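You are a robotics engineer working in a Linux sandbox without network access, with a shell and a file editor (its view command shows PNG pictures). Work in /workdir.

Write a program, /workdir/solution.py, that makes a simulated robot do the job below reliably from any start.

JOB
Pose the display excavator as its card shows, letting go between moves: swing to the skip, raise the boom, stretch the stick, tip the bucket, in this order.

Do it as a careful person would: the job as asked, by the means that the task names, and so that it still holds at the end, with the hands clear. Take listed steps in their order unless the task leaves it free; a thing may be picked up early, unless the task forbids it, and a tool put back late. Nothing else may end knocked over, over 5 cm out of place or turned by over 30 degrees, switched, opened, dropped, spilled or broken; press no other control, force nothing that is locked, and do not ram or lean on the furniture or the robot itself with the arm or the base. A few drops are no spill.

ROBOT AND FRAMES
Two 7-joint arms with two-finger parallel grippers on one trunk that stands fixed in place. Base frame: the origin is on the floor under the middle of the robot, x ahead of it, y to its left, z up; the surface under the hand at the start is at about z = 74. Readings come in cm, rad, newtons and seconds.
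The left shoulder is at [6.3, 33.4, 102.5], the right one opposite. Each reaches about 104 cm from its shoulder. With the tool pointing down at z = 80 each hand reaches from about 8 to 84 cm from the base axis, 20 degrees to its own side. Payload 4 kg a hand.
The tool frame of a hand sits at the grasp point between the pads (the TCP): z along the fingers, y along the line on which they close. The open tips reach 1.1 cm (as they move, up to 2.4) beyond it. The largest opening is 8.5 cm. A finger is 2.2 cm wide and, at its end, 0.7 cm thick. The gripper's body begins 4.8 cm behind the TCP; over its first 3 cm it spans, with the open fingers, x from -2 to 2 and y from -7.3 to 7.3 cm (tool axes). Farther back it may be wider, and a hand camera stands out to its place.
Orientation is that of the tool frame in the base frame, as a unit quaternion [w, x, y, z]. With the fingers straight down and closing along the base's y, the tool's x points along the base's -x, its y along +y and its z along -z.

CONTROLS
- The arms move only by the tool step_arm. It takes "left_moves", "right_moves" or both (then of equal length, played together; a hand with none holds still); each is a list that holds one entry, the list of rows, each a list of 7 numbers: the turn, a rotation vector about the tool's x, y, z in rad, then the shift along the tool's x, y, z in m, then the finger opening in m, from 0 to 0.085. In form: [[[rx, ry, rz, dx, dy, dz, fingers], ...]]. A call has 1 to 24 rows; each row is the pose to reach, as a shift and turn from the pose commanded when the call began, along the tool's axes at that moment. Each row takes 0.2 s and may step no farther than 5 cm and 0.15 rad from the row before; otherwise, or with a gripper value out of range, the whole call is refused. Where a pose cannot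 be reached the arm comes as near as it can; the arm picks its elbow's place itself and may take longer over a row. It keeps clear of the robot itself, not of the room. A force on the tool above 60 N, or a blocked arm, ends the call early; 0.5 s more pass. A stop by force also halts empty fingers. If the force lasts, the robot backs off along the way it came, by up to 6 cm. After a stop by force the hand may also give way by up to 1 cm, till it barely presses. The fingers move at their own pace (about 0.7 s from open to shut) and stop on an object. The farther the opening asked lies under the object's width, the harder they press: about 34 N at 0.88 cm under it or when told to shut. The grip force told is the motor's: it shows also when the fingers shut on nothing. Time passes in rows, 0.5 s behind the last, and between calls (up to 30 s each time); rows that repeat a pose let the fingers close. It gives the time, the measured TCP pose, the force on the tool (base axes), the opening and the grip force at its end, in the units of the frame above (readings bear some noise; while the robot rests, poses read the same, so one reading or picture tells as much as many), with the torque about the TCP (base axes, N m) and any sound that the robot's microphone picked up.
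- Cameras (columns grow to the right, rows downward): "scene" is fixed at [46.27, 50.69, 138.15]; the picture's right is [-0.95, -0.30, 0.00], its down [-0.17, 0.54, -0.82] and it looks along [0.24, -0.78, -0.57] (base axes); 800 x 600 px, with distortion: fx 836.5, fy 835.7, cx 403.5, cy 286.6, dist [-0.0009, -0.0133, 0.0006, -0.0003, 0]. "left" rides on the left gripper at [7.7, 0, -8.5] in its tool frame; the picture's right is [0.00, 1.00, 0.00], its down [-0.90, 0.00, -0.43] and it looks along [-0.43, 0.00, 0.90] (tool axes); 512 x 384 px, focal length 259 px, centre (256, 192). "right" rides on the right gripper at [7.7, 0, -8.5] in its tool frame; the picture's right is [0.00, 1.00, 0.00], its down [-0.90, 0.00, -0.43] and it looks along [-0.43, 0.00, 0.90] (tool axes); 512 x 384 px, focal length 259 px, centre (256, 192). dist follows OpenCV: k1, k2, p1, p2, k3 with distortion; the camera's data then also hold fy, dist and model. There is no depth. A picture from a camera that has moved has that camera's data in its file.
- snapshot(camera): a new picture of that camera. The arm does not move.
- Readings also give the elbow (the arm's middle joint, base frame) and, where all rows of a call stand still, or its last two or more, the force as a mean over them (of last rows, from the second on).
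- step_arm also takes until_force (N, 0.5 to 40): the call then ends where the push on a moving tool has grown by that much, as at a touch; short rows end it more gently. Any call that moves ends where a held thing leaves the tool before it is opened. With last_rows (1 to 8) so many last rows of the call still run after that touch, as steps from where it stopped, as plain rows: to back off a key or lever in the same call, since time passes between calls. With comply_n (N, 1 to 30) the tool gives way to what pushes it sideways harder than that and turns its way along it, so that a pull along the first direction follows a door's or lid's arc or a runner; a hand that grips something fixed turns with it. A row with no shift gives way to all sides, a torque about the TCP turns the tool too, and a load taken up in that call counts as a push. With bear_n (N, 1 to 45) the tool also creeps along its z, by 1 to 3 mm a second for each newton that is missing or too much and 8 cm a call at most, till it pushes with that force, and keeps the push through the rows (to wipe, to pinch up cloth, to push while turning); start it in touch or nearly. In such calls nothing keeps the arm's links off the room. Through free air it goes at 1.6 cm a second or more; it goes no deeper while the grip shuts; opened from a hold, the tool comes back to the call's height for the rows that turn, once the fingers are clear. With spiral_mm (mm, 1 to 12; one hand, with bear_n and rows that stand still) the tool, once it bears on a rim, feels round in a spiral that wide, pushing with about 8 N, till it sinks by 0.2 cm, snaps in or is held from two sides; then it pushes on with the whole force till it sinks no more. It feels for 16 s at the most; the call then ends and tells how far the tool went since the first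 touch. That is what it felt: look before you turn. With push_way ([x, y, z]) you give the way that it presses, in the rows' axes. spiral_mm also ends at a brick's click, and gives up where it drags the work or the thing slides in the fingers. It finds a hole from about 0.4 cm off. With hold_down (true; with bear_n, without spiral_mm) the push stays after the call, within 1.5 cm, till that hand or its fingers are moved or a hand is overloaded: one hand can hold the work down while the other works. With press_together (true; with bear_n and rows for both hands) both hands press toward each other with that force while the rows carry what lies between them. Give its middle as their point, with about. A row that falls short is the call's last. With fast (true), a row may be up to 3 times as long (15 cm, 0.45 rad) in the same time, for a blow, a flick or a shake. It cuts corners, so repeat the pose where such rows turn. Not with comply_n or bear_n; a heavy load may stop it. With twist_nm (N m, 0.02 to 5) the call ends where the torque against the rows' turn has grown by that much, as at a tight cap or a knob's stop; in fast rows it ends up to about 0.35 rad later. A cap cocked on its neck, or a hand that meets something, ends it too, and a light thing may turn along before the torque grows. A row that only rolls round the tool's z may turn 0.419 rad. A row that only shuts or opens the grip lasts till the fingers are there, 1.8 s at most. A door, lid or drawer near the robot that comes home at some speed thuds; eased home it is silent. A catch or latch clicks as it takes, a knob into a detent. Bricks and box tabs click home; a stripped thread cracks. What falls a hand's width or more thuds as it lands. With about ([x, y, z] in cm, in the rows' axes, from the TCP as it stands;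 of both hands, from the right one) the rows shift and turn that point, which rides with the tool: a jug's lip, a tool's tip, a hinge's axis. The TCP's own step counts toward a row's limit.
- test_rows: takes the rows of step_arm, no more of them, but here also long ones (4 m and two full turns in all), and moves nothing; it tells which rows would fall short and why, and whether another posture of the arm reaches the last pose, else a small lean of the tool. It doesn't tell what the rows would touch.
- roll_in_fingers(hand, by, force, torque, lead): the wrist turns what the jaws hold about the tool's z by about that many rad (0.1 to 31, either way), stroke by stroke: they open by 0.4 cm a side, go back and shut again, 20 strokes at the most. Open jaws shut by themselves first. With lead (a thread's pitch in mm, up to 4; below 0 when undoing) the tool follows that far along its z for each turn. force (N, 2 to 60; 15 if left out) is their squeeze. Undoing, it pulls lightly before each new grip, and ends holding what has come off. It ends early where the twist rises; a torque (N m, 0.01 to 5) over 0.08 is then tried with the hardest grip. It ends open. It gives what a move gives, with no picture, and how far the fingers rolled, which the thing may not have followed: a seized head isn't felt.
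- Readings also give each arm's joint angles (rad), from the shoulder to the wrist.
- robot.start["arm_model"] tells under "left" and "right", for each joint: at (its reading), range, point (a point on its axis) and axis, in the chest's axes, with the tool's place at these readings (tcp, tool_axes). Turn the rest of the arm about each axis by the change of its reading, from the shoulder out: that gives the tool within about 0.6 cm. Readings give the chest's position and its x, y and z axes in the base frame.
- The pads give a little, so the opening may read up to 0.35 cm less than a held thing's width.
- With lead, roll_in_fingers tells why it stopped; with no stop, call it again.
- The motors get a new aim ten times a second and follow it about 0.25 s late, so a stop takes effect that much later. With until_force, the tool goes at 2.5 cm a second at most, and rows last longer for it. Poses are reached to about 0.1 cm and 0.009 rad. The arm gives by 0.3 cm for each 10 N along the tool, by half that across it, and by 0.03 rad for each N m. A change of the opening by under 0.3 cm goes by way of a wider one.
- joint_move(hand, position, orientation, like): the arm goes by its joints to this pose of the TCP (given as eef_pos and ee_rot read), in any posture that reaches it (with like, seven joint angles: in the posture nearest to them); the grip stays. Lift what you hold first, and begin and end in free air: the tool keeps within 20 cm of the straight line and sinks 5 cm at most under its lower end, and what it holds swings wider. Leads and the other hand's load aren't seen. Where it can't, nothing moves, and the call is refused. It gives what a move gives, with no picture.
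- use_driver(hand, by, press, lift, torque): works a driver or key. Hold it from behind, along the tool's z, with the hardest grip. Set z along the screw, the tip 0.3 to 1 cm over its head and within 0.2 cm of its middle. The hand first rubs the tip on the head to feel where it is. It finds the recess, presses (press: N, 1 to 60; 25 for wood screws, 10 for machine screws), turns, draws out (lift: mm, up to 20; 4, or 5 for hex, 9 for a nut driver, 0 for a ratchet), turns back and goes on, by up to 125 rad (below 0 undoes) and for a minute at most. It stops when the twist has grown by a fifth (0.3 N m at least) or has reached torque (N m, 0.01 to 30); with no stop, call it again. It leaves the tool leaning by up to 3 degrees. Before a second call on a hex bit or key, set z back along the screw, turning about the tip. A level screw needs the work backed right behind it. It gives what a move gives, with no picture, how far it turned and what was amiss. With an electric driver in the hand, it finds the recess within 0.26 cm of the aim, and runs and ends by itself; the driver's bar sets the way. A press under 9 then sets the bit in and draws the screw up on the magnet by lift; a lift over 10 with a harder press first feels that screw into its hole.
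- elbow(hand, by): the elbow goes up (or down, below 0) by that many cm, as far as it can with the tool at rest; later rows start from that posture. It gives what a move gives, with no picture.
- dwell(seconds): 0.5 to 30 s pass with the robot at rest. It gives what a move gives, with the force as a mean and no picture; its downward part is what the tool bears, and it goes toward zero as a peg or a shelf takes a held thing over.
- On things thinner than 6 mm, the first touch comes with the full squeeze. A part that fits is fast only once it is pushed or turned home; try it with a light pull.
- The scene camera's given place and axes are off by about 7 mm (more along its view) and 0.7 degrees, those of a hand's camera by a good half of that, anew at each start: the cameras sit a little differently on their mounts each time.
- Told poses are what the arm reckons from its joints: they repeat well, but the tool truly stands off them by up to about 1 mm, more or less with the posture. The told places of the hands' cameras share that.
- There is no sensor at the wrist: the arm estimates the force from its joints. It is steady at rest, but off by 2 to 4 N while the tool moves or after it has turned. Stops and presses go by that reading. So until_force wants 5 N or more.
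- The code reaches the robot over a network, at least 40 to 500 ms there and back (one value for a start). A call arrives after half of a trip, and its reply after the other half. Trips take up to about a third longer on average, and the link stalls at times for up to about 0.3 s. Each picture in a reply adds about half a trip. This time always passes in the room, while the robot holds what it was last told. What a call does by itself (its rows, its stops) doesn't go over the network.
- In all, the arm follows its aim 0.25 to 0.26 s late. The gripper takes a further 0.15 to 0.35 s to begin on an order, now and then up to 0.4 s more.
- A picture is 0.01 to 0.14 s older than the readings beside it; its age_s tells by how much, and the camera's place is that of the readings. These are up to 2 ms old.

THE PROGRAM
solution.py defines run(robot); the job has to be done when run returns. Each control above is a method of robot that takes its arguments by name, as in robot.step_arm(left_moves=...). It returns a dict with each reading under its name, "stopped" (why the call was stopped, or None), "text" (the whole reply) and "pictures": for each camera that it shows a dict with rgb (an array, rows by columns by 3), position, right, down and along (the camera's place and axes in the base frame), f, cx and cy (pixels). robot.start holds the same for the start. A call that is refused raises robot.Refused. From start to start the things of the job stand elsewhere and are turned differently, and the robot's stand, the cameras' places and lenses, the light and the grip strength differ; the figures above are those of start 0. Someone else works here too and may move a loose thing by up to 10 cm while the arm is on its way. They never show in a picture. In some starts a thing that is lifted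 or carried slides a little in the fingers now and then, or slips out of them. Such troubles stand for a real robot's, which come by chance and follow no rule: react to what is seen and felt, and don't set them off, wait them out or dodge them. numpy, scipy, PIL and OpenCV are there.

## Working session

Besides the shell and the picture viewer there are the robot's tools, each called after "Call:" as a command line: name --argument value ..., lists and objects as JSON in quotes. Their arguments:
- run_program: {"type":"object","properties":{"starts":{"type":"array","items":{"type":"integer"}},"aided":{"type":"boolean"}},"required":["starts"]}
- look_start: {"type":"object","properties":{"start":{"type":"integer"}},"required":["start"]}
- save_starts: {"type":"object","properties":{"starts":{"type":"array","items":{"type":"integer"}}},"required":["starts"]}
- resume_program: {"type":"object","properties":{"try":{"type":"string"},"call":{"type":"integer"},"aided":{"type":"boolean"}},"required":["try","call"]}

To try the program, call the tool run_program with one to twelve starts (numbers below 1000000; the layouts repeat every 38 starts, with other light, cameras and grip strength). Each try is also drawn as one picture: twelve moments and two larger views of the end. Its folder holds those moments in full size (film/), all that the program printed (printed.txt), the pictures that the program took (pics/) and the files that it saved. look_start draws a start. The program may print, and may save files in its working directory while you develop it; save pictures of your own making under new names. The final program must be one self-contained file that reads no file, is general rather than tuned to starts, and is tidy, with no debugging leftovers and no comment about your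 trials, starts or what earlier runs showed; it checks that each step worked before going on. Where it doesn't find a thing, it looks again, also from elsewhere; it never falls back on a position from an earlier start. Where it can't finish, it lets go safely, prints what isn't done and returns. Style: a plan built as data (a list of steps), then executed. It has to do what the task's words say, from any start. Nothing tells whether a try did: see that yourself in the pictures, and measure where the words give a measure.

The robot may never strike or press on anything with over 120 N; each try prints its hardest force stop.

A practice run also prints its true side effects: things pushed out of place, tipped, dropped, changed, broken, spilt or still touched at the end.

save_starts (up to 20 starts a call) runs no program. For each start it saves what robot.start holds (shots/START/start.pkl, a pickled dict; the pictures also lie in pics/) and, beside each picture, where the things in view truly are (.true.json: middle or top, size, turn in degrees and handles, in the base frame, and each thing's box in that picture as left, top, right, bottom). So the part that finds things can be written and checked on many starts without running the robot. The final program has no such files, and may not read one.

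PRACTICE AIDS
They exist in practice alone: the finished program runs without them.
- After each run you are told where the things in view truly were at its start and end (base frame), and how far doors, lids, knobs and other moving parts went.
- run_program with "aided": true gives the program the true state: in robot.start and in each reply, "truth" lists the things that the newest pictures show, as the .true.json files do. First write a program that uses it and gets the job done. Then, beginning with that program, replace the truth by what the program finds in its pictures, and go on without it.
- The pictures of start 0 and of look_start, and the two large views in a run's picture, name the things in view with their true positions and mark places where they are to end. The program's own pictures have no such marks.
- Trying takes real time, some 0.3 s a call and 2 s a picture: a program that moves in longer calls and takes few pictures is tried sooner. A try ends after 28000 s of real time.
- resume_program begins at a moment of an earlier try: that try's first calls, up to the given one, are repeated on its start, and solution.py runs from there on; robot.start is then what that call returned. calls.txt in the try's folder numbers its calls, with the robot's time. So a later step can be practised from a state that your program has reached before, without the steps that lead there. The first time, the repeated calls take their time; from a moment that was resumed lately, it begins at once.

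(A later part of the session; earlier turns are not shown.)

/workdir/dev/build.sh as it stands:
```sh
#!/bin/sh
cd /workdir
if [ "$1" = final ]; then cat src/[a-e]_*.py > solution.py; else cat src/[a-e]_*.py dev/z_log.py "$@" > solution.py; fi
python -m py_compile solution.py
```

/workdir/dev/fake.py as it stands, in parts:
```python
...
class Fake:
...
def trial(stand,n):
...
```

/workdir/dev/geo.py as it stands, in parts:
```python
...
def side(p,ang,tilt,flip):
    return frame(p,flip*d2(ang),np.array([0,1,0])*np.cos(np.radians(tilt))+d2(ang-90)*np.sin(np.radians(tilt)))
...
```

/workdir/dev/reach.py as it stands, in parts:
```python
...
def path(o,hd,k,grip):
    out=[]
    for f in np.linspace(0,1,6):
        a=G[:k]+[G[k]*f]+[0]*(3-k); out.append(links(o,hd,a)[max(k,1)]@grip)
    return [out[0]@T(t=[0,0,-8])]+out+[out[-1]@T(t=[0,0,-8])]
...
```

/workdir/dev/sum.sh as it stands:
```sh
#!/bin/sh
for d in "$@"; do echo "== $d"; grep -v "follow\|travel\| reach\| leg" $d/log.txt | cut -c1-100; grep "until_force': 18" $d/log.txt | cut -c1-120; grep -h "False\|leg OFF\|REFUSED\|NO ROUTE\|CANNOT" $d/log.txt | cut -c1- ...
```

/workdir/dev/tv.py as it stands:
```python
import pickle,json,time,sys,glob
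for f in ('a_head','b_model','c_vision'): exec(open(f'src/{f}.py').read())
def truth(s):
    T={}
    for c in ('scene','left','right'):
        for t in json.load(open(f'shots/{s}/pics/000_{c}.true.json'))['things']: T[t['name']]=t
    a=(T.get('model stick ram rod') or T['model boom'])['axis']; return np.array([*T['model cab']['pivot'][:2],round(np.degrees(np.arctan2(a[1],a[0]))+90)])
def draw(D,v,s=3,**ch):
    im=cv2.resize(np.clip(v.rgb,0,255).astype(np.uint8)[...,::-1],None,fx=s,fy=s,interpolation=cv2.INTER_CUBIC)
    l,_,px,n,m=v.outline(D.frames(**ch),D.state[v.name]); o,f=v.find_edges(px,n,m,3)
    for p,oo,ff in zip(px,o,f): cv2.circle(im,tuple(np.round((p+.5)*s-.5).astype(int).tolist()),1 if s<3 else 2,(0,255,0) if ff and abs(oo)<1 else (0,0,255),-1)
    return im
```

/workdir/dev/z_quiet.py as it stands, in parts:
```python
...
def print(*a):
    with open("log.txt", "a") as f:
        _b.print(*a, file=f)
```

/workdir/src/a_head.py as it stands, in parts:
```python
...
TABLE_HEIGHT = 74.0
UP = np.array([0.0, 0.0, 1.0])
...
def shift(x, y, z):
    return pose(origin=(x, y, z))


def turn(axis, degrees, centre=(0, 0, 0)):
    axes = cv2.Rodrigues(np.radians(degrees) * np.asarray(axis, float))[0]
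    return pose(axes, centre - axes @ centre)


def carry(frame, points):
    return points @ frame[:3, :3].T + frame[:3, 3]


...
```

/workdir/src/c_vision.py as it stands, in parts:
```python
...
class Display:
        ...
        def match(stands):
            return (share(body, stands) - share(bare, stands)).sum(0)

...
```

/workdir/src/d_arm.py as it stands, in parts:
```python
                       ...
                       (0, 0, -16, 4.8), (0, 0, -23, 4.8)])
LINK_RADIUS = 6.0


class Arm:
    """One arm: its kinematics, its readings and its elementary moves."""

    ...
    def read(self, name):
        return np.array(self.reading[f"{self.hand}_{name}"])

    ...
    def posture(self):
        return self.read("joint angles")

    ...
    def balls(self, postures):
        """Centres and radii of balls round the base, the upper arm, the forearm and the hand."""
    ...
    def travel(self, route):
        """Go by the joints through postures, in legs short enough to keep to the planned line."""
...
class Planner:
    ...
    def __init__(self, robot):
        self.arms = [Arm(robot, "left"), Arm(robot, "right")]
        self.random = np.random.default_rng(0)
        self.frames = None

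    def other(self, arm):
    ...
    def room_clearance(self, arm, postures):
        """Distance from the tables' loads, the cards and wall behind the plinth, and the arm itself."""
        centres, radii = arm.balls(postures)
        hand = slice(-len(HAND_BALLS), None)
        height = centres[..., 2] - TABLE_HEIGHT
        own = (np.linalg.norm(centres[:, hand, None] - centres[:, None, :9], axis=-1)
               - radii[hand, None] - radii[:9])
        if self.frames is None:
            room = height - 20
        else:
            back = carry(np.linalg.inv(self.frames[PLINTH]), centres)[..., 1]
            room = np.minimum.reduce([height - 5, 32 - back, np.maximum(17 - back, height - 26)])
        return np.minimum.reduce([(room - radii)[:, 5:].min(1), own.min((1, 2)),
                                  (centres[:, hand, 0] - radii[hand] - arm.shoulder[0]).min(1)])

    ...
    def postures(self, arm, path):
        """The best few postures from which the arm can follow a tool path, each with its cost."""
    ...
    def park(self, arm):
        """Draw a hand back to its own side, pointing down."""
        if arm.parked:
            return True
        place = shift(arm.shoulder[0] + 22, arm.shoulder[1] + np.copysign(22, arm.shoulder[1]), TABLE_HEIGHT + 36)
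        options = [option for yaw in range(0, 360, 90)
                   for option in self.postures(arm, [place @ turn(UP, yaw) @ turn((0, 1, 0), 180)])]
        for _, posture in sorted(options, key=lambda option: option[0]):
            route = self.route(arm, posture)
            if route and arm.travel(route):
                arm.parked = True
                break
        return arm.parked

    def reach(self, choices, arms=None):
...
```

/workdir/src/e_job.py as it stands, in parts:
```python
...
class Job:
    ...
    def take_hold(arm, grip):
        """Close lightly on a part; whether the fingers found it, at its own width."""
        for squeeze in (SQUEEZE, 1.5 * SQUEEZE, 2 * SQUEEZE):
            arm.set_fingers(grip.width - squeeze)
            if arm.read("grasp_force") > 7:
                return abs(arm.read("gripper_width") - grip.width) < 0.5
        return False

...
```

Call:
run_program --starts '[25,0,1]'

```text
start 25: the program ran to its end; ended at 235 s after 93 calls; force stops 0; side effects: none; picture: runs/012_start25/film.png
truly, at the start (base frame, cm): model stick ram rod middle [47.6, -16.3, 92.0], turned to 41.4 degrees (shut -120.0, open 120.0); model stick middle [47.8, -16.0, 87.0], turned to -45.0 degrees (shut -45.0, open 40.0); model stick ram barrel middle [50.0, -11.4, 91.9], turned to -3.5 degrees (shut -120.0, open 120.0); model bucket ram barrel middle [47.2, -17.1, 85.2], turned to -2.7 degrees (shut -120.0, open 120.0); model bucket ram rod middle [48.2, -15.2, 82.6], turned to 67.3 degrees (shut -120.0, open 120.0); model cab middle [57.0, 2.1, 81.8], turned to -0.0 degrees (shut -15.0, open 75.0); model boom middle [51.5, -8.4, 87.6], turned to -0.0 degrees (shut 0.0, open 26.0); model boom ram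 rod middle [52.9, -5.5, 84.7], turned to 0.0 degrees (shut -120.0, open 120.0); model boom ram barrel middle [53.1, -5.2, 83.9], turned to -0.0 degrees (shut -120.0, open 120.0); model bucket middle [50.3, -10.8, 81.5], turned to 70.0 degrees (shut 0.0, open 70.0); yellow hose end middle [41.4, 32.5, 74.6], turned -90.0 degrees; blue hose end middle [41.4, 36.8, 74.6], turned -90.0 degrees; yellow hose middle [56.0, 32.7, 74.3]; blue hose middle [56.0, 36.6, 74.3]; white hose end middle [41.4, 41.1, 74.6], turned -90.0 degrees; folded teal t-shirt middle [33.5, -56.5, 77.1], turned -89.0 degrees
truly, at the end (base frame, cm): folded teal t-shirt middle [33.5, -56.5, 77.1], turned -89.0 degrees; folded teal t-shirt middle [34.4, -56.0, 75.0], turned -91.0 degrees
truly, parts that move: model stick ram rod turns from -120 (shut) to 120 (open) degrees: 41.4 at the start, -49.6 to 41.5 on the way, -49.6 at the end; model stick turns from -45 (shut) to 40 (open) degrees: -45 at the start, -45 to 40 on the way, 40 at the end; model stick ram barrel turns from -120 (shut) to 120 (open) degrees: -3.5 at the start, -9.6 to 0 on the way, -9.6 at the end; model bucket ram barrel turns from -120 (shut) to 120 (open) degrees: -2.7 at the start, -2.8 to 1 on the way, 0 at the end; model bucket ram rod turns from -120 (shut) to 120 (open) degrees: 67.3 at the start, -0 to 67.3 on the way, 0 at the end; model cab turns from -15 (shut) to 75 (open) degrees: -0 at the start, -0.3 to 49.9 on the way, 49.4 at the end; model boom turns from 0 (shut) to 26 (open) degrees: -0 at the start, -0 to 26 on the way, 26 at the end; model boom ram rod turns from -120 (shut) to 120 (open) degrees: 0 at the start, -1.1 to 0 on the way, -1.1 at the end
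The excavator stands as its card shows.

start 0: the program ran to its end; ended at 235 s after 103 calls; force stops 0; side effects: none; picture: runs/012_start0/film.png
truly, at the start (base frame, cm): model stick ram rod middle [57.6, -26.3, 92.0], turned to 41.4 degrees (shut -120.0, open 120.0); model stick middle [57.8, -26.0, 87.0], turned to -45.0 degrees (shut -45.0, open 40.0); model stick ram barrel middle [60.0, -21.4, 91.9], turned to -3.5 degrees (shut -120.0, open 120.0); model bucket ram barrel middle [57.2, -27.1, 85.2], turned to -2.7 degrees (shut -120.0, open 120.0); model bucket ram rod middle [58.2, -25.2, 82.6], turned to 67.3 degrees (shut -120.0, open 120.0); model boom middle [61.5, -18.4, 87.6], turned to -0.0 degrees (shut 0.0, open 26.0); model bucket middle [60.3, -20.8, 81.5], turned to 70.0 degrees (shut 0.0, open 70.0); model boom ram rod middle [62.9, -15.5, 84.7], turned to 0.0 degrees (shut -120.0, open 120.0); yellow hose end middle [51.4, 22.5, 74.6], turned -90.0 degrees; model boom ram barrel middle [63.1, -15.2, 83.9], turned to -0.0 degrees (shut -120.0, open 120.0); model cab middle [67.0, -7.9, 81.8], turned to -0.0 degrees (shut -15.0, open 75.0); blue hose end middle [51.4, 26.8, 74.6], turned -90.0 degrees; folded teal t-shirt middle [43.5, -66.5, 77.1], turned -89.0 degrees; folded teal t-shirt middle [44.4, -66.0, 75.0], turned -91.0 degrees; white hose end middle [51.4, 31.1, 74.6], turned -90.0 degrees; yellow hose middle [66.0, 22.7, 74.3]
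truly, at the end (base frame, cm): folded teal t-shirt middle [43.5, -66.5, 77.1], turned -89.0 degrees; folded teal t-shirt middle [44.4, -66.0, 75.0], turned -91.0 degrees
truly, parts that move: model stick ram rod turns from -120 (shut) to 120 (open) degrees: 41.4 at the start, -49.6 to 41.4 on the way, -49.6 at the end; model stick turns from -45 (shut) to 40 (open) degrees: -45 at the start, -45 to 40 on the way, 40 at the end; model stick ram barrel turns from -120 (shut) to 120 (open) degrees: -3.5 at the start, -9.6 to 0.1 on the way, -9.6 at the end; model bucket ram barrel turns from -120 (shut) to 120 (open) degrees: -2.7 at the start, -2.8 to 1 on the way, 0 at the end; model bucket ram rod turns from -120 (shut) to 120 (open) degrees: 67.3 at the start, -0 to 67.3 on the way, 0 at the end; model boom turns from 0 (shut) to 26 (open) degrees: -0 at the start, -0 to 26 on the way, 26 at the end; model bucket turns from 0 (shut) to 70 (open) degrees: 70 at the start, -0 to 70 on the way, 0 at the end; model boom ram rod turns from -120 (shut) to 120 (open) degrees: 0 at the start, -1.1 to 0 on the way, -1.1 at the end
The excavator stands as its card shows.

start 1: the program ran to its end; ended at 193 s after 76 calls; force stops 0; side effects: none; picture: runs/012_start1/film.png
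truly, at the start (base frame, cm): yellow hose middle [34.2, 66.2, 74.3]; blue hose middle [31.4, 69.0, 74.3]; yellow hose end middle [44.6, 76.5, 74.6], turned -45.0 degrees; model cab middle [56.5, 45.3, 81.8], turned to -0.0 degrees (shut -15.0, open 75.0); blue hose end middle [41.6, 79.5, 74.6], turned -45.0 degrees; white hose middle [28.1, 72.3, 74.3]; yellow hose end middle [24.0, 55.8, 74.6], turned -45.0 degrees; white hose end middle [38.6, 82.5, 74.6], turned -45.0 degrees; green hose middle [25.3, 75.1, 74.3]; blue hose end middle [20.9, 58.8, 74.6], turned -45.0 degrees; pose card middle [70.2, 62.8, 85.7], turned -40.0 degrees; green hose end middle [35.5, 85.6, 74.6], turned -45.0 degrees; white hose end middle [17.9, 61.9, 74.6], turned -45.0 degrees; model boom ram rod middle [59.0, 37.0, 84.7], turned to 0.0 degrees (shut -120.0, open 120.0); model boom ram barrel middle [58.9, 37.4, 83.9], turned to -0.0 degrees (shut -120.0, open 120.0); model stick ram rod middle [62.9, 25.7, 92.0], turned to 41.4 degrees (shut -120.0, open 120.0)
truly, at the end (base frame, cm): yellow hose end middle [24.0, 55.8, 74.6], turned -45.0 degrees; blue hose end middle [20.9, 58.8, 74.6], turned -45.0 degrees; white hose end middle [17.9, 61.9, 74.6], turned -45.0 degrees; yellow hose middle [34.2, 66.2, 74.3]; blue hose middle [31.4, 69.0, 74.3]; green hose end middle [14.8, 64.9, 74.6], turned -45.0 degrees; white hose middle [28.1, 72.3, 74.3]; model cab middle [54.6, 44.0, 81.8], turned to 50.1 degrees (shut -15.0, open 75.0); green hose middle [25.3, 75.1, 74.3]; model stick ram barrel middle [63.6, 40.1, 95.3], turned to -9.6 degrees (shut -120.0, open 120.0); model boom middle [62.5, 40.6, 90.2], turned to 26.0 degrees (shut 0.0, open 26.0); model boom ram rod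 middle [60.8, 41.2, 86.2], turned to -1.1 degrees (shut -120.0, open 120.0); model boom ram barrel middle [60.8, 41.2, 84.3], turned to 24.9 degrees (shut -120.0, open 120.0); yellow hose end middle [44.6, 76.5, 74.6], turned -45.0 degrees; blue hose end middle [41.6, 79.5, 74.6], turned -45.0 degrees
truly, parts that move: model cab turns from -15 (shut) to 75 (open) degrees: -0 at the start, -0.1 to 50.6 on the way, 50.1 at the end; model boom ram rod turns from -120 (shut) to 120 (open) degrees: 0 at the start, -1.1 to 0 on the way, -1.1 at the end; model boom ram barrel turns from -120 (shut) to 120 (open) degrees: -0 at the start, -0 to 24.9 on the way, 24.9 at the end; model stick ram rod turns from -120 (shut) to 120 (open) degrees: 41.4 at the start, -49.6 to 41.5 on the way, -49.6 at the end; model stick turns from -45 (shut) to 40 (open) degrees: -45 at the start, -45 to 40 on the way, 40 at the end; model bucket ram barrel turns from -120 (shut) to 120 (open) degrees: -2.7 at the start, -2.8 to -2.7 on the way, -2.7 at the end; model stick ram barrel turns from -120 (shut) to 120 (open) degrees: -3.5 at the start, -9.6 to 0 on the way, -9.6 at the end; model bucket ram rod turns from -120 (shut) to 120 (open) degrees: 67.3 at the start, 67.1 to 67.3 on the way, 67.3 at the end
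Stopped: no hand can reach the part to tip the bucket
Not done: tip the bucket
```

```bash
cd /workdir; dev/sum.sh runs/012_*
```

```text
== runs/012_start0
LOCATE 0.75 [ 65.24 -25.12  74.   106.48]
LOCATE 0.82 [ 65.62  -9.76  74.   244.52]
MEASURE True [ 0.11 -0.14  0.17  0.42] [0.82 0.76 0.85 0.68 0.77 0.94 0.95] [ 65.49 -10.15  74.05 24
MOVED swing to the skip [(10, 0)]
MEASURE True [50.23  0.08  0.04  1.01] [0.85 0.77 0.91 0.79 0.47 0.94 0.95] [ 65.49 -10.15  74.05 24
MOVED raise the boom [(10, 0)]
MEASURE True [49.11 26.06  0.28 -1.1 ] [0.84 0.77 0.87 0.81 0.55 0.98 0.84] [ 65.49 -10.15  74.05 24
MOVED stretch the stick [(0, 0)]
MEASURE True [48.91 26.02 85.23 -1.17] [0.85 0.78 0.83 0.88 0.55 0.95 0.84] [ 65.49 -10.15  74.05 24
MOVED tip the bucket [(-10, 0)]
MEASURE True [49.13 26.07 85.29 67.95] [0.85 0.82 0.82 0.87 0.55 0.94 0.84] [ 65.49 -10.15  74.05 24
    follow 26 {'until_force': 18} True right 65.3 F [ 0.7 -1.8  1.6] w 1.8 g 13.0 gap [0.07 0.  ] slack 0.71 None []
    follow 14 {'until_force': 18} True right 105.6 F [ 4.3 -3.4 -6. ] w 1.8 g 13.5 gap [0.41 0.  ] slack 0.70 None []
    follow 45 {'until_force': 18} True right 156.1 F [  1.2   0.1 -14.1] w 3.25 g 10.3 gap [0.35 0.01] slack 0.48 None [
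    follow 38 {'until_force': 18} True right 208.2 F [-1.6  2.2 -8.2] w 3.84 g 14.3 gap [0.32 0.01] slack 0.61 None []
      leg REFUSED it found no way there; nothing moved [-0.58  1.23 -0.2   2.   -2.18  1.64 -2.71]
  travel 2 False right 187.4 [-0.37  0.97  0.4   1.92 -2.05  1.54 -2.31] None
      leg REFUSED it found no way there; nothing moved [-0.6   1.24 -0.23  2.   -2.16  1.61 -2.69]
  travel 2 False right 189.0 [-0.46  0.99  0.25  2.1  -2.25  1.61 -2.27] None
== runs/012_start1
LOCATE 0.0 [0. 0. 0. 0.]
LOCATE 0.65 [ 65.38  30.    74.   140.  ]
LOCATE 0.82 [ 56.25  43.    74.   290.52]
MEASURE True [ 0.02 -0.02  0.02  0.48] [0.8  0.77 0.84 0.82 0.85 0.95 0.96] [ 57.    42.64  74.05 28
MOVED swing to the skip [(10, 0)]
MEASURE True [50.45  0.16  0.05  0.75] [0.87 0.76 0.91 0.75 0.44 0.98 0.85] [ 57.    42.64  74.05 28
MOVED raise the boom [(10, 0)]
MEASURE True [50.01 25.99  0.24 -0.71] [0.81 0.77 0.79 0.79 0.53 1.   0.85] [ 57.    42.64  74.05 28
MOVED stretch the stick [(24, 0)]
MEASURE True [50.08 26.01 85.07 -0.6 ] [0.82 0.78 0.74 0.86 0.48 0.96 0.84] [ 57.    42.64  74.05 28
    follow 26 {'until_force': 18} True left 70.5 F [ 1.4 -0.1 -1.2] w 1.8 g 17.0 gap [0.01 0.  ] slack 0.42 None []
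    follow 14 {'until_force': 18} True left 116.6 F [10.5  3.7 -4.6] w 1.8 g 17.4 gap [0.45 0.01] slack 0.75 None []
    follow 45 {'until_force': 18} True left 163.9 F [  4.1  -0.4 -13.5] w 3.24 g 12.0 gap [0.28 0.01] slack 0.67 None []
== runs/012_start25
LOCATE 0.79 [ 54.87   0.25  74.   244.48]
MEASURE True [-0.   -0.1   0.05  0.82] [0.81 0.75 0.89 0.88 0.89 0.93 0.92] [ 55.43  -0.27  74.04 24
MOVED swing to the skip [(10, 0)]
MEASURE True [49.88  0.03  0.11  0.6 ] [0.89 0.77 0.93 0.75 0.5  0.97 0.81] [ 55.43  -0.27  74.04 24
MOVED raise the boom [(10, 0)]
MEASURE True [49.17 25.95  0.19 -0.94] [0.86 0.76 0.85 0.83 0.53 1.   0.82] [ 55.43  -0.27  74.04 24
MOVED stretch the stick [(24, 0)]
MEASURE True [49.12 25.99 85.24 -1.12] [0.88 0.79 0.85 0.88 0.44 1.   0.83] [ 55.43  -0.27  74.04 24
MOVED tip the bucket [(-10, 12)]
MEASURE True [49.22 26.03 85.22 68.57] [0.85 0.82 0.9  0.82 0.51 1.   0.83] [ 55.43  -0.27  74.04 24
    follow 26 {'until_force': 18} True left 58.7 F [-1.1  0.1 -0.6] w 1.8 g 7.9 gap [0.12 0.01] slack 0.60 None []
    follow 14 {'until_force': 18} True left 97.2 F [ 2.8 -4.8 -3.7] w 1.8 g 7.3 gap [0.28 0.01] slack 1.04 None []
    follow 45 {'until_force': 18} True left 145.2 F [  1.1  -5.1 -11.8] w 3.24 g 9.6 gap [0.24 0.  ] slack 0.55 None []
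    follow 38 {'until_force': 18} True right 206.7 F [ 2.4 -1.1  0.7] w 4.12 g 12.9 gap [0.05 0.01] slack 0.26 None []
      leg REFUSED it found no way there; nothing moved [-0.79  1.3  -0.46  2.23  1.2  -1.38  0.72]
  travel 2 False right 186.6 [-1.21  1.07 -0.8   2.31  1.03 -0.84  1.01] None
```

View /workdir/runs/012_start0/film.png

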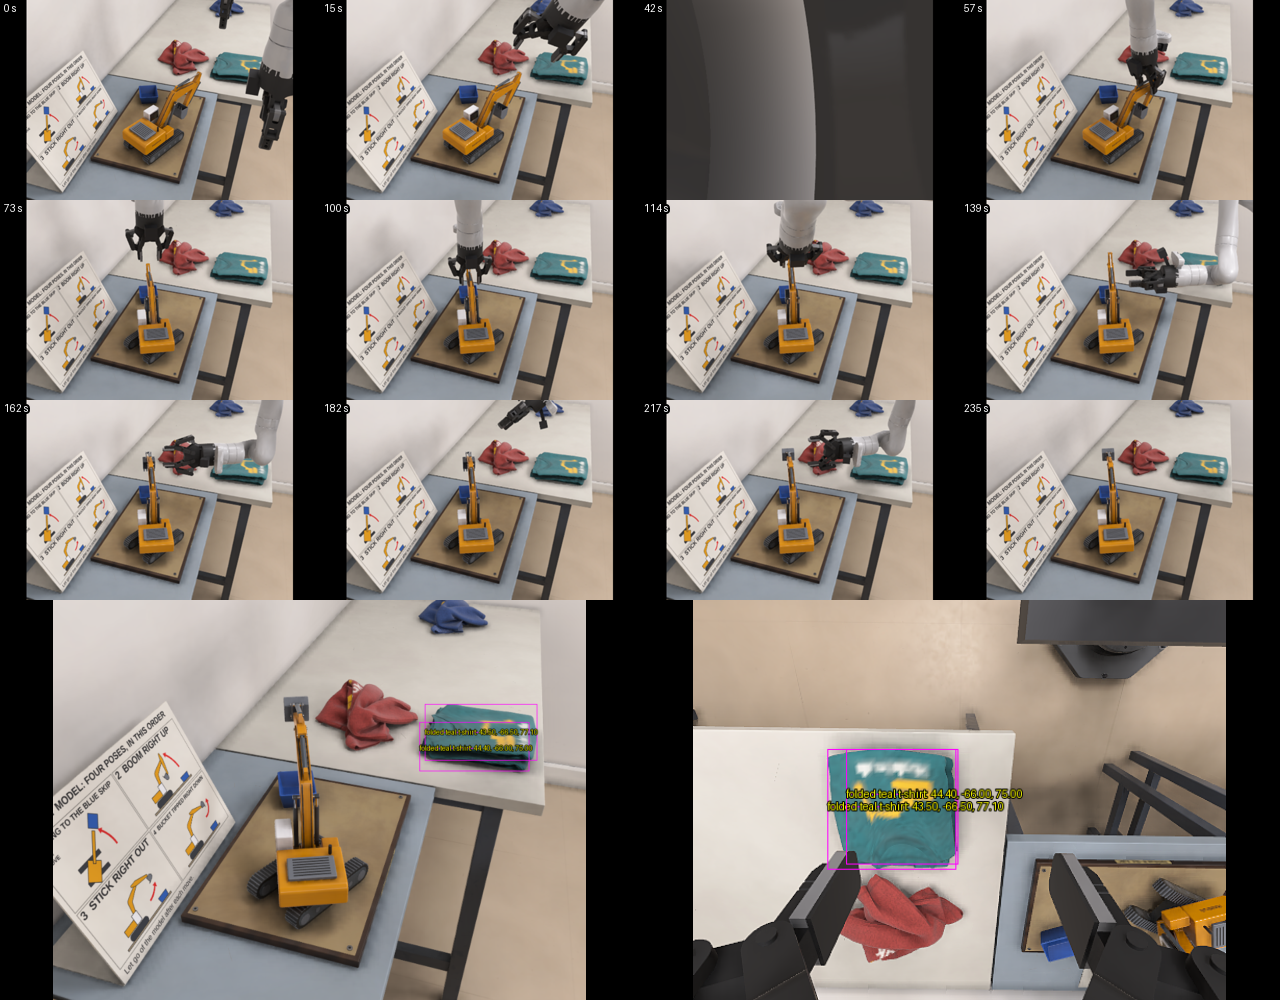

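```bash
cd /workdir; cat dev/fake.py | head -60; ls shots | tr '\n' ' '; python - <<'E'
import pickle,glob,re,numpy as np,sys
sys.path.insert(0,'.')
import importlib.util
src=''.join(open(f).read() for f in sorted(glob.glob('src/[a-e]_*.py')))
G={'__name__':'sol'}
import types; m=types.ModuleType('sol'); sys.modules['sol']=m; exec(src,m.__dict__)
class R: pass
for d in sorted(glob.glob('runs/01[012]_*')):
    n=d.split('start')[1]
    r=R(); r.start=pickle.load(open(f'shots/{n}/start.pkl','rb'))
    cam=np.array(r.start['pictures']['scene']['position'])
    best={}
    for line in open(d+'/log.txt'):
        mm=re.match(r'\s+travel \d+ \w+ (\w+) ([\d.]+) \[(.*)\]',line)
        if mm:
            a=m.Arm(r,mm[1]); q=np.array(mm[3].split(),float)
            c,rad=a.balls(q[None]); dist=np.linalg.norm(c[0]-cam,axis=1).min()
            best[mm[1]]=min(best.get(mm[1],(999,0)),(round(dist,1),float(mm[2])))
    print(d,cam.round(0),best)
E
```

```text
import pickle,sys,time,os
os.environ['OMP_NUM_THREADS']=os.environ['OPENBLAS_NUM_THREADS']='1'
for f in ('a_head','b_model','c_vision','d_arm','e_job'): exec(open(f'src/{f}.py').read())
np.set_printoptions(suppress=True,linewidth=200,precision=2)
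class Fake:
    class Refused(Exception): pass
    def __init__(s,n):
        s.start=pickle.load(open(f'shots/{n}/start.pkl','rb')); s.k={h:Arm(s,h) for h in('left','right')}
        s.q={h:a.posture() for h,a in s.k.items()}; s.w={'left':8.5,'right':8.5}; s.minslack=9; s.calls=0; s.width=0; s.trace=[]
    def reply(s):
        s.calls+=1; r={'stopped':None,'text':'every row is in reach'}
        for h,a in s.k.items():
            T=a.forward(s.q[h][None])[0][0]
            r.update({h+'_eef_pos':T[:3,3],h+'_ee_rot':np.roll(Rotation.from_matrix(T[:3,:3]).as_quat(),1),h+'_joint angles':s.q[h].copy(),h+'_grasp_force':15,h+'_gripper_width':s.w[h]+.4})
        return r
    def joint_move(s,hand,position,orientation,like): s.q[hand]=np.array(like); s.trace.append((hand,s.q[hand])); return s.reply()
    def step_arm(s,until_force=None,**m):
        for k,rows in m.items():
            h=k[:-6]; a=s.k[h]; T=a.forward(s.q[h][None])[0][0]; prev=T
            assert 1<=len(rows[0])<=24
            for r in rows[0]:
                G=T@pose(Rotation.from_rotvec(r[:3]).as_matrix(),np.array(r[3:6])*100); d=gap(prev,G); assert d[0]<5 and d[1]<.15; prev=G
                s.q[h]=a.solve(s.q[h][None],G,15)[0][0]; s.w[h]=r[6]*100; s.minslack=min(s.minslack,a.slack(s.q[h]))
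        return s.reply()
    def test_rows(s,**m): assert 1<=len(list(m.values())[0][0])<=24; return s.reply()
    def dwell(s,seconds): return s.reply()
def trial(stand,n):
    R=Fake(n); notes=[]
    class V:
        def __init__(s,name,*a): s.name=name
    globals()['View']=V
    Arm.picture=lambda s:V(s.hand)
    def locate(s,v): s.state['stand']=np.array([stand[0],stand[1],74,stand[2]]); return .9
    def skip(s,v): s.state['skip']=np.array([50.,24,0]); return True
    Display.locate=locate; Display.find_skip=skip; Display.fit=lambda *a:None; Display.agrees=lambda *a,**k:True; Display.measure=lambda *a:True
    def reach(s,c,arms=None):
        r=REACH(s,c,arms); notes.append(f"{r[0].hand[0] if r[0] else 'NONE'}{r[1]}"); return r
    Planner.reach=reach
    def move(s,step,tried):
        R.minslack=9; MOVE(s,step,tried); notes[-1]=f"[{notes[-1][0]}{tried[-1]}{R.minslack:.2f}]"
    Job.move=move
    t0=time.time(); print(stand,end=' '); run(R); print('     ',*notes,R.calls,round(time.time()-t0),flush=True)
REACH=Planner.reach; MOVE=Job.move
def rot(x,y,d): p=carry(turn(UP,d),np.array([x,y,0])); return (round(float(p[0]),1),round(float(p[1]),1),244+d)
if __name__=='__main__':
    S=[(rot(x,y,0),0) for x in(55.5,60.5,65.5,70.5) for y in(-15.2,-10.2,-5.2,-.2)]+[(rot(x,y,45),1) for x in(65.5,70.5,75.5,80.5) for y in(-15.2,-.2)]+[(rot(x,y,-45),0) for x,y in((70.5,-10.2),(75.5,-.2))]+[(rot(x,y,0),0) for x,y in((55.5,-20.2),(55.5,4.8),(50.5,-10.2),(65.5,9.8))]
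    for st,n in S[int(sys.argv[1])::2]: trial(st,n)
0 1 10 11 12 13 14 15 16 17 18 19 2 20 21 22 23 24 25 26 27 3 4 5 6 7 8 9 runs/010_start26 [100. -58. 155.] {'right': (np.float64(73.1), 9.2), 'left': (np.float64(83.2), 13.1)}
runs/010_start7 [ 45.  54. 123.] {'right': (np.float64(62.6), 223.1), 'left': (np.float64(12.7), 25.4)}
runs/011_start24 [ -0. 103. 178.] {'right': (np.float64(115.4), 77.4), 'left': (np.float64(67.0), 40.1)}
runs/011_start9 [ 79. -39. 188.] {'right': (np.float64(71.3), 11.3), 'left': (np.float64(73.9), 15.4)}
runs/012_start0 [ 46.  51. 138.] {'right': (np.float64(60.3), 228.1), 'left': (np.float64(18.9), 44.6)}
runs/012_start1 [ 76. -39. 137.] {'left': (np.float64(53.5), 184.0), 'right': (np.float64(43.2), 7.2)}
runs/012_start25 [ 23.  81. 155.] {'right': (np.float64(105.5), 227.6), 'left': (np.float64(29.5), 176.5)}
```

```bash
cd /workdir; python - <<'E'
import pickle,glob,re,numpy as np,sys,types,json
src=''.join(open(f).read() for f in sorted(glob.glob('src/[a-e]_*.py')))
m=types.ModuleType('sol'); sys.modules['sol']=m; exec(src,m.__dict__)
class R: pass
for d in sorted(glob.glob('runs/00[89]_*')+glob.glob('runs/01[012]_*')):
    n=d.split('start')[1]
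    r=R(); r.start=pickle.load(open(f'shots/{n}/start.pkl','rb'))
    cam=np.array(r.start['pictures']['scene']['position'])
    arms={h:m.Arm(r,h) for h in('left','right')}; last={h:arms[h].posture() for h in arms}; legs=[]; best=(999,0)
    for line in open(d+'/log.txt'):
        mm=re.match(r'\s+leg(?: OFF)? ([\d.]+) \[(.*?)\]',line)
        if mm: legs.append((float(mm[1]),np.array(mm[2].split(),float)))
        mm=re.match(r'\s+travel \d+ \w+ (\w+) ([\d.]+) \[(.*)\]',line)
        if mm:
            h=mm[1]
            for t,q in legs+[(float(mm[2]),np.array(mm[3].split(),float))]:
                c,rad=arms[h].balls(np.linspace(last[h],q,12)); best=min(best,(round(float(np.linalg.norm(c-cam,axis=-1).min()),1),t,h)); last[h]=q
            legs=[]
    print(d,cam.round(0),best)
# is the scene camera's place in view of any hand picture?
for f in sorted(glob.glob('runs/*/pics/*_left.json')+glob.glob('runs/*/pics/*_right.json')+glob.glob('shots/*/pics/*_left.json')+glob.glob('shots/*/pics/*_right.json')):
    if 'true' in f: continue
    j=json.load(open(f)); s=json.load(open(f.rsplit('/',1)[0]+'/000_scene.json')) if glob.glob(f.rsplit('/',1)[0]+'/000_scene.json') else None
    if not s: continue
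    p=np.array(s['position'])-j['position']; z=p@j['along']
    if z>0:
        u,v=p@j['right']/z*j['f']+j['cx'],p@j['down']/z*j['f']+j['cy']
        if 0<u<512 and 0<v<300: print(f,round(u),round(v),round(z))
E
```

```text
runs/008_start13 [  23. -101.  155.] (48.0, 5.7, 'right')
runs/008_start22 [ 77. -13. 165.] (33.1, 185.6, 'left')
runs/008_start3 [ 18.  69. 156.] (21.7, 42.1, 'left')
runs/009_start19 [ 31. -70. 136.] (15.2, 8.3, 'right')
runs/009_start2 [ 20. -67. 136.] (8.8, 183.5, 'right')
runs/009_start26 [100. -58. 155.] (60.6, 200.7, 'left')
runs/009_start7 [ 45.  54. 123.] (3.4, 40.3, 'left')
runs/010_start26 [100. -58. 155.] (61.7, 7.0, 'right')
runs/010_start7 [ 45.  54. 123.] (3.3, 38.9, 'left')
runs/011_start24 [ -0. 103. 178.] (67.0, 40.1, 'left')
runs/011_start9 [ 79. -39. 188.] (57.7, 9.1, 'right')
runs/012_start0 [ 46.  51. 138.] (1.8, 44.6, 'left')
runs/012_start1 [ 76. -39. 137.] (26.8, 50.5, 'right')
runs/012_start25 [ 23.  81. 155.] (29.5, 176.5, 'left')
```

```bash
cd /workdir; nproc; cp -r src dev/src_before_camera; python - <<'E'
p='src/d_arm.py'; s=open(p).read()
s=s.replace('''        self.random = np.random.default_rng(0)
        self.frames = None
''','''        self.scene_camera = np.array(robot.start["pictures"]["scene"]["position"])
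        self.random = np.random.default_rng(0)
        self.frames = None
''')
s=s.replace('''        """Distance from the tables' loads, the cards and wall behind the plinth, and the arm itself."""
''','''        """Distance from the tables' loads, the cards and wall behind the plinth, the scene camera
        and the arm itself."""
''')
s=s.replace('''        return np.minimum.reduce([(room - radii)[:, 5:].min(1), own.min((1, 2)),
''','''        room = np.minimum(room, np.linalg.norm(centres - self.scene_camera, axis=-1) - 2)
        return np.minimum.reduce([(room - radii)[:, 5:].min(1), own.min((1, 2)),
''')
s=s.replace('''        place = shift(arm.shoulder[0] + 22, arm.shoulder[1] + np.copysign(22, arm.shoulder[1]), TABLE_HEIGHT + 36)
        options = [option for yaw in range(0, 360, 90)
                   for option in self.postures(arm, [place @ turn(UP, yaw) @ turn((0, 1, 0), 180)])]
        for _, posture in sorted(options, key=lambda option: option[0]):
            route = self.route(arm, posture)
            if route and arm.travel(route):
                arm.parked = True
                break
        return arm.parked
''','''        for ahead, aside in PARKING_PLACES:
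            place = shift(arm.shoulder[0] + ahead, arm.shoulder[1] + np.sign(arm.shoulder[1]) * aside,
                          TABLE_HEIGHT + 36)
            options = [option for yaw in range(0, 360, 90)
                       for option in self.postures(arm, [place @ turn(UP, yaw) @ turn((0, 1, 0), 180)])]
            for _, posture in sorted(options, key=lambda option: option[0]):
                route = self.route(arm, posture)
                if route and arm.travel(route):
                    arm.parked = True
                    return True
        return False
''')
s=s.replace('''LINK_RADIUS = 6.0
''','''LINK_RADIUS = 6.0

# Where an idle hand may wait: how far ahead of its shoulder, and how far out to the side.
PARKING_PLACES = ((22, 22), (30, 2), (18, 42))
''')
open(p,'w').write(s)
p='src/e_job.py'; s=open(p).read()
s=s.replace('if arm.read("grasp_force") > 7:','if arm.read("grasp_force") > 9:')
open(p,'w').write(s)
E
cat > dev/fakecam.py <<'E'
exec(open('dev/fake.py').read().split("if __name__")[0])
import json,glob
def stand_of(n):
    f=sorted(glob.glob(f'shots/{n}/pics/*.true.json'))
    things=[t for g in f for t in (lambda j: j if isinstance(j,list) else j.get('things',j))(json.load(open(g)))]
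    return things
S=pickle.load(open('dev/stands.pkl','rb'))
rng=np.random.default_rng(int(sys.argv[1]))
_init=Fake.__init__
for k in range(int(sys.argv[2])):
    n=int(rng.integers(28)); st=S[n]
    while True:
        o=int(rng.integers(28)); cam=np.array(pickle.load(open(f'shots/{o}/start.pkl','rb'))['pictures']['scene']['position'])
        T=lambda s: shift(s[0],s[1],74)@turn(UP,s[2])
        cam=carry(T(st)@np.linalg.inv(T(S[o])),cam)+rng.normal(0,5,3)
        if min(np.linalg.norm(cam-(20,y,125)) for y in(40,-40))<45: break
    def init(s,n): _init(s,n); s.start['pictures']['scene']['position']=cam
    Fake.__init__=init
    print(n,cam.round(0),end=' '); trial(tuple(round(float(v),1) for v in st),n)
E
python - <<'E'
import json,glob
f=sorted(glob.glob('/workdir/shots/1/pics/*.true.json')); print(f); print(open(f[-1]).read()[:900])
E
cat dev/data.py | head -40
```

```text
2
['/workdir/shots/1/pics/000_left.true.json', '/workdir/shots/1/pics/000_right.true.json', '/workdir/shots/1/pics/000_scene.true.json']
{"time_s": 0.0, "things": [{"name": "yellow hose", "centre": [34.2, 66.2, 74.3], "corners": [[25.2, 57.0, 74.6], [25.2, 57.0, 74.6], [43.4, 75.2, 74.6], [43.4, 75.2, 74.6]], "top_z": 74.6, "box": [286, 272, 430, 309]}, {"name": "blue hose", "centre": [31.4, 69.0, 74.3], "corners": [[22.1, 60.0, 74.6], [22.1, 60.0, 74.6], [40.4, 78.3, 74.6], [40.4, 78.3, 74.6]], "top_z": 74.6, "box": [277, 262, 418, 298]}, {"name": "yellow hose end", "centre": [44.6, 76.5, 74.6], "size": [1.2, 1.4, 3.6], "yaw": -45.0, "tilt": 90, "foot_top_z": [73.7, 75.5], "box": [429, 266, 448, 276]}, {"name": "model cab", "centre": [56.5, 45.3, 81.8], "moves": "turns", "axis": [0.0, 0.0, 1.0], "pivot": [57.1, 42.6, 79.6], "now": -0.0, "shut_open": [-15.0, 75.0], "box": [421, 309, 505, 388]},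 {"name": "blue hose end", "centre": [41.6, 79.5, 74.6], "size": [1.2, 1.4, 3.6], "yaw": -45.0, "tilt": 90, "foot_top_z": [73.7, 7
exec(open('dev/tv.py').read())
import re,os
from PIL import Image
def loadpic(path):
    p=json.load(open(path+'.json')); p['rgb']=np.array(Image.open(path+'.png').convert('RGB')); return p
def dataset():
    out=[]
    for d in sorted(glob.glob('runs/00[67]_start*')):
        s=int(d.split('start')[1])
        log=open(d+'/log.txt').read() if os.path.exists(d+'/log.txt') else open(d+'/printed.txt').read()
        J=[np.array(m.split(),float) for m in re.findall(r'JOINTS \[(.*?)\]',log)]
        pics=sorted(p[:-4] for p in glob.glob(d+'/pics/*.png') if 'scene' not in p and '/000_' not in p)
        js=[np.zeros(4)]*3+J
        assert len(js)==len(pics),(d,len(js),len(pics))
        x,y,h=truth(s)
        out.append(dict(s=s,stand=np.array([x,y,74.,h]),views=[View(p.split('_')[-1],loadpic(p)) for p in pics],joints=js))
    for d in sorted(glob.glob('runs/00[89]_start*')+glob.glob('runs/010_start*')):
        s=int(d.split('start')[1]); log=open(d+'/log.txt').read()
        J=[np.array(m.split(),float) for m in re.findall(r'MEASURE True \[(.*?)\]',log)][1:]
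        pics=sorted(p[:-4] for p in glob.glob(d+'/pics/*.png') if 'scene' not in p and '/000_' not in p)
        js=[np.zeros(4)]*3+[np.array([j[0]+.1,*t]) for j,t in zip(J,[(0,.1,.1),(26,.1,.2),(26,85,0),(26,85,70)])]
        assert len(js)==len(pics),(d,len(js),len(pics))
        x,y,h=truth(s)
        out.append(dict(s=s,stand=np.array([x,y,74.,h]),views=[View(p.split('_')[-1],loadpic(p)) for p in pics],joints=js))
    return out
if __name__=='__main__':
    R=dataset()
    for k,rs in enumerate((R[:4],R[4:])):
        rows=[]
        for r in rs:
            ims=[cv2.resize(np.clip(v.rgb,0,255).astype(np.uint8)[...,::-1],None,fx=.55,fy=.55,interpolation=cv2.INTER_AREA) for v in r['views']]
            while len(ims)<7: ims.append(ims[0]*0)
            rows.append(np.hstack(ims))
        cv2.imwrite(f'dev/sheet{k}.png',np.vstack(rows))
    print([r['s'] for r in R])
```

```bash
cd /workdir; python - <<'E'
exec(open('dev/tv.py').read())
S={n:tuple(float(v) for v in truth(n)) for n in range(28)}
import pickle; pickle.dump(S,open('dev/stands.pkl','wb'))
print({n:tuple(round(v,1) for v in s) for n,s in S.items()})
E
(timeout 540 python dev/fakecam.py 0 40 > dev/o0.txt 2>&1 &) ; timeout 540 python dev/fakecam.py 1 40 > dev/o1.txt 2>&1; cat dev/o0.txt dev/o1.txt | grep -c "stands as"; grep -h -A2 "Stopped\|Not done\|Error\|NONE" dev/o0.txt dev/o1.txt | head -40; tail -6 dev/o0.txt
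```

```text
{0: (65.5, -10.2, 244.0), 1: (57.1, 42.6, -71.0), 2: (60.5, -5.2, 244.0), 3: (55.5, -15.2, 244.0), 4: (60.5, -5.2, 244.0), 5: (65.5, -15.2, 244.0), 6: (65.5, -15.2, 244.0), 7: (60.5, -10.2, 244.0), 8: (60.5, -10.2, 244.0), 9: (60.6, 46.2, -71.0), 10: (60.6, 46.2, -71.0), 11: (65.5, -15.2, 244.0), 12: (65.5, -10.2, 244.0), 13: (65.5, -10.2, 244.0), 14: (55.5, -15.2, 244.0), 15: (60.5, -5.2, 244.0), 16: (65.5, -10.2, 244.0), 17: (60.5, -10.2, 244.0), 18: (60.5, -5.2, 244.0), 19: (60.5, -0.2, 244.0), 20: (55.5, -15.2, 244.0), 21: (65.5, -15.2, 244.0), 22: (60.6, 46.2, -71.0), 23: (60.6, 46.2, -71.0), 24: (65.5, -5.2, 244.0), 25: (55.5, -0.2, 244.0), 26: (57.1, 49.7, -71.0), 27: (60.6, 46.2, -71.0)}
31
16 [ 37. -79. 138.] (65.5, -10.2, 244.0) The excavator stands as its card shows.
      l1 l1 l0 [r(10, 0)0.34] r1 [r(10, 0)0.29] r1 [r(0, 0)0.28] r1 [r(0, 0)0.30] r1 84 40
14 [ 40.  49. 138.] (55.5, -15.2, 244.0) The excavator stands as its card shows.
      l1 l1 l0 [r(10, 0)0.60] r1 [r(10, 0)0.67] r1 [r(0, 25)0.26] r1 [r(0, 0)0.24] r1 83 36
19 [ 43.  57. 152.] (60.5, -0.2, 244.0) The excavator stands as its card shows.
      l1 l1 l0 [l(20, 0)0.50] l1 [l(20, 0)0.65] l1 [l(24, 0)0.37] l1 [r(0, 0)0.21] r1 77 39
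```

```bash
cd /workdir; cat dev/o0.txt dev/o1.txt | cut -c1-150; diff -r dev/src_before_camera src
```

```text
23 [ 11.  68. 145.] (60.6, 46.2, -71.0) The excavator stands as its card shows.
      l3 l1 l0 [l(10, 0)0.43] l1 [l(10, 0)0.43] l1 [l(24, 0)0.56] l1 [l(20, 0)0.59] l1 76 29
4 [ 33.  40. 145.] (60.5, -5.2, 244.0) The excavator stands as its card shows.
      l1 l1 l0 [l(20, 0)0.40] l1 [l(20, 0)0.40] l7 [l(12, 0)0.28] l1 [r(0, 0)0.25] r1 81 27
15 [ 34. -78. 139.] (60.5, -5.2, 244.0) The excavator stands as its card shows.
      l1 l1 l0 [l(20, 0)0.40] l1 [l(20, 0)0.40] l7 [l(12, 0)0.29] l1 [r(0, 0)0.24] r1 78 31
24 [ 23. -65. 141.] (65.5, -5.2, 244.0) The excavator stands as its card shows.
      l1 l1 l0 [r(10, 0)0.34] r1 [r(10, 0)0.25] r1 [r(0, 0)0.29] r1 [r(0, 0)0.32] r1 82 28
24 [ 51.  56. 134.] (65.5, -5.2, 244.0) The excavator stands as its card shows.
      l1 l1 l0 [r(10, 0)0.34] r1 [r(10, 0)0.25] r1 [r(0, 0)0.30] r1 [r(0, 0)0.30] r1 83 28
22 [ -1.  71. 140.] (60.6, 46.2, -71.0) The excavator stands as its card shows.
      l3 l1 l0 [l(10, 0)0.43] l1 [l(10, 0)0.43] l1 [l(24, 0)0.56] l1 [l(20, 0)0.59] l1 76 33
19 [ 20. -61. 154.] (60.5, -0.2, 244.0) The excavator stands as its card shows.
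      l1 l1 l0 [l(20, 0)0.50] l1 [l(20, 0)0.65] l1 [l(24, 0)0.37] l1 [r(0, 0)0.21] r1 77 42
10 [ 14.  58. 161.] (60.6, 46.2, -71.0) The excavator stands as its card shows.
      l3 l1 l0 [l(10, 0)0.43] l1 [l(10, 0)0.43] l1 [l(24, 0)0.56] l1 [l(20, 0)0.61] l1 76 37
14 [ 17.  63. 153.] (55.5, -15.2, 244.0) The excavator stands as its card shows.
      l1 l1 l0 [r(10, 0)0.60] r1 [r(10, 0)0.67] r1 [r(0, 25)0.28] r1 [r(0, 0)0.24] r1 82 38
22 [ 10.  67. 146.] (60.6, 46.2, -71.0) The excavator stands as its card shows.
      l3 l1 l0 [l(10, 0)0.43] l1 [l(10, 0)0.43] l1 [l(24, 0)0.56] l1 [l(20, 0)0.59] l1 76 41
5 [ 24. -78. 145.] (65.5, -15.2, 244.0) The excavator stands as its card shows.
      l1 l1 l0 [r(10, 0)0.49] r1 [r(10, 0)0.49] r1 [r(12, 0)0.27] r1 [r(0, 0)0.32] r1 73 30
11 [ 34. -74. 125.] (65.5, -15.2, 244.0) The excavator stands as its card shows.
      l1 l1 l0 [r(10, 0)0.49] r1 [r(10, 0)0.49] r1 [r(12, 0)0.27] r1 [r(0, 0)0.45] r1 72 32
16 [ 37. -79. 138.] (65.5, -10.2, 244.0) The excavator stands as its card shows.
      l1 l1 l0 [r(10, 0)0.34] r1 [r(10, 0)0.29] r1 [r(0, 0)0.28] r1 [r(0, 0)0.30] r1 84 40
14 [ 40.  49. 138.] (55.5, -15.2, 244.0) The excavator stands as its card shows.
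      l1 l1 l0 [r(10, 0)0.60] r1 [r(10, 0)0.67] r1 [r(0, 25)0.26] r1 [r(0, 0)0.24] r1 83 36
19 [ 43.  57. 152.] (60.5, -0.2, 244.0) The excavator stands as its card shows.
      l1 l1 l0 [l(20, 0)0.50] l1 [l(20, 0)0.65] l1 [l(24, 0)0.37] l1 [r(0, 0)0.21] r1 77 39
13 [ 42. -65. 141.] (65.5, -10.2, 244.0) The excavator stands as its card shows.
      l1 l1 l0 [r(10, 0)0.43] r1 [r(10, 0)0.41] r1 [r(0, 0)0.30] r1 [r(0, 0)0.34] r1 76 28
6 [ 19. -65. 152.] (65.5, -15.2, 244.0) The excavator stands as its card shows.
      l1 l1 l0 [r(10, 0)0.48] r1 [r(10, 0)0.48] r1 [r(12, 0)0.25] r1 [r(0, 0)0.38] r1 74 26
3 [ 27. -84. 128.] (55.5, -15.2, 244.0) The excavator stands as its card shows.
      l1 l1 l0 [r(10, 0)0.69] r1 [r(10, 0)0.66] r1 [r(0, 25)0.29] r1 [r(0, 0)0.28] r1 79 29
14 [ 40.  48. 130.] (55.5, -15.2, 244.0) The excavator stands as its card shows.
      l1 l1 l0 [r(10, 0)0.60] r1 [r(10, 0)0.66] r1 [r(0, 25)0.28] r1 [r(0, 0)0.24] r1 83 28
3 [ 16.  34. 144.] (55.5, -15.2, 244.0) The excavator stands as its card shows.
      l1 l1 l0 [r(10, 0)0.69] r1 [r(10, 0)0.65] r1 [r(0, 25)0.29] r1 [r(0, 0)0.28] r1 79 28
25 [ 41.  65. 134.] (55.5, -0.2, 244.0) The excavator stands as its card shows.
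      l1 l1 l0 [l(10, 0)0.41] l1 [l(10, 0)0.41] l1 [l(24, 0)0.30] l1 [l(20, 0)0.46] l1 72 34
11 [ 42.  43. 148.] (65.5, -15.2, 244.0) The excavator stands as its card shows.
      l1 l1 l0 [r(10, 0)0.49] r1 [r(10, 0)0.49] r1 [r(12, 0)0.27] r1 [r(0, 0)0.29] r1 74 35
11 [ 39.  32. 145.] (65.5, -15.2, 244.0) The excavator stands as its card shows.
      l1 l1 l0 [r(10, 0)0.49] r1 [r(10, 0)0.49] r1 [r(12, 0)0.27] r1 [r(0, 0)0.32] r1 72 36
27 [  2.  69. 146.] (60.6, 46.2, -71.0) The excavator stands as its card shows.
      l3 l1 l0 [l(10, 0)0.43] l1 [l(10, 0)0.43] l1 [l(24, 0)0.56] l1 [l(20, 0)0.61] l1 75 36
21 [ 19. -78. 136.] (65.5, -15.2, 244.0) The excavator stands as its card shows.
      l1 l1 l0 [r(10, 0)0.40] r1 [r(10, 0)0.43] r1 [r(0, 0)0.31] r1 [r(0, 0)0.29] r1 78 35
23 [ 17.  54. 144.] (60.6, 46.2, -71.0) The excavator stands as its card shows.
      l3 l1 l0 [l(10, 0)0.43] l1 [l(10, 0)0.43] l1 [l(24, 0)0.56] l1 [l(20, 0)0.59] l1 76 34
7 [ 27.  45. 138.] (60.5, -10.2, 244.0) The excavator stands as its card shows.
      l1 l1 l0 [r(10, 0)0.58] r1 [r(10, 0)0.50] r1 [r(0, 15)0.28] r1 [r(0, 0)0.31] r1 79 32
10 [  2.  79. 130.] (60.6, 46.2, -71.0) The excavator stands as its card shows.
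      l3 l1 l0 [l(10, 0)0.43] l1 [l(10, 0)0.43] l1 [l(24, 0)0.56] l1 [l(20, 0)0.61] l1 76 34
8 [ 13. -71. 129.] (60.5, -10.2, 244.0) The excavator stands as its card shows.
      l1 l1 l0 [r(10, 0)0.58] r1 [r(10, 0)0.51] r1 [r(0, 15)0.27] r1 [r(0, 0)0.31] r1 80 27
22 [  1.  64. 139.] (60.6, 46.2, -71.0) The excavator stands as its card shows.
      l3 l1 l0 [l(10, 0)0.43] l1 [l(10, 0)0.43] l1 [l(24, 0)0.56] l1 [l(20, 0)0.59] l1 76 36
19 [ 18. -49. 157.] (60.5, -0.2, 244.0) The excavator stands as its card shows.
      l1 l1 l0 [l(20, 0)0.50] l1 [l(20, 0)0.65] l1 [l(24, 0)0.37] l1 [r(0, 0)0.21] r1 77 40
diff -r dev/src_before_camera/d_arm.py src/d_arm.py
12a13,15
> # Where an idle hand may wait: how far ahead of its shoulder, and how far out to the side.
> PARKING_PLACES = ((22, 22), (30, 2), (18, 42))
> 
135a139
>         self.scene_camera = np.array(robot.start["pictures"]["scene"]["position"])
143c147,148
<         """Distance from the tables' loads, the cards and wall behind the plinth, and the arm itself."""
---
>         """Distance from the tables' loads, the cards and wall behind the plinth, the scene camera
>         and the arm itself."""
153a159
>         room = np.minimum(room, np.linalg.norm(centres - self.scene_camera, axis=-1) - 2)
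212,220c218,228
<         place = shift(arm.shoulder[0] + 22, arm.shoulder[1] + np.copysign(22, arm.shoulder[1]), TABLE_HEIGHT + 36)
<         options = [option for yaw in range(0, 360, 90)
<                    for option in self.postures(arm, [place @ turn(UP, yaw) @ turn((0, 1, 0), 180)])]
<         for _, posture in sorted(options, key=lambda option: option[0]):
<             route = self.route(arm, posture)
<             if route and arm.travel(route):
<                 arm.parked = True
<                 break
<         return arm.parked
---
>         for ahead, aside in PARKING_PLACES:
>             place = shift(arm.shoulder[0] + ahead, arm.shoulder[1] + np.sign(arm.shoulder[1]) * aside,
>                           TABLE_HEIGHT + 36)
>             options = [option for yaw in range(0, 360, 90)
>                        for option in self.postures(arm, [place @ turn(UP, yaw) @ turn((0, 1, 0), 180)])]
>             for _, posture in sorted(options, key=lambda option: option[0]):
>                 route = self.route(arm, posture)
>                 if route and arm.travel(route):
>                     arm.parked = True
>                     return True
>         return False
diff -r dev/src_before_camera/e_job.py src/e_job.py
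152c152
<             if arm.read("grasp_force") > 7:
---
>             if arm.read("grasp_force") > 9:
```

```bash
cd /workdir; dev/build.sh; grep -c INJECT solution.py; tail -3 solution.py
```

```text
0
_run = run
def run(robot):
    _run(_Spy(robot))
```

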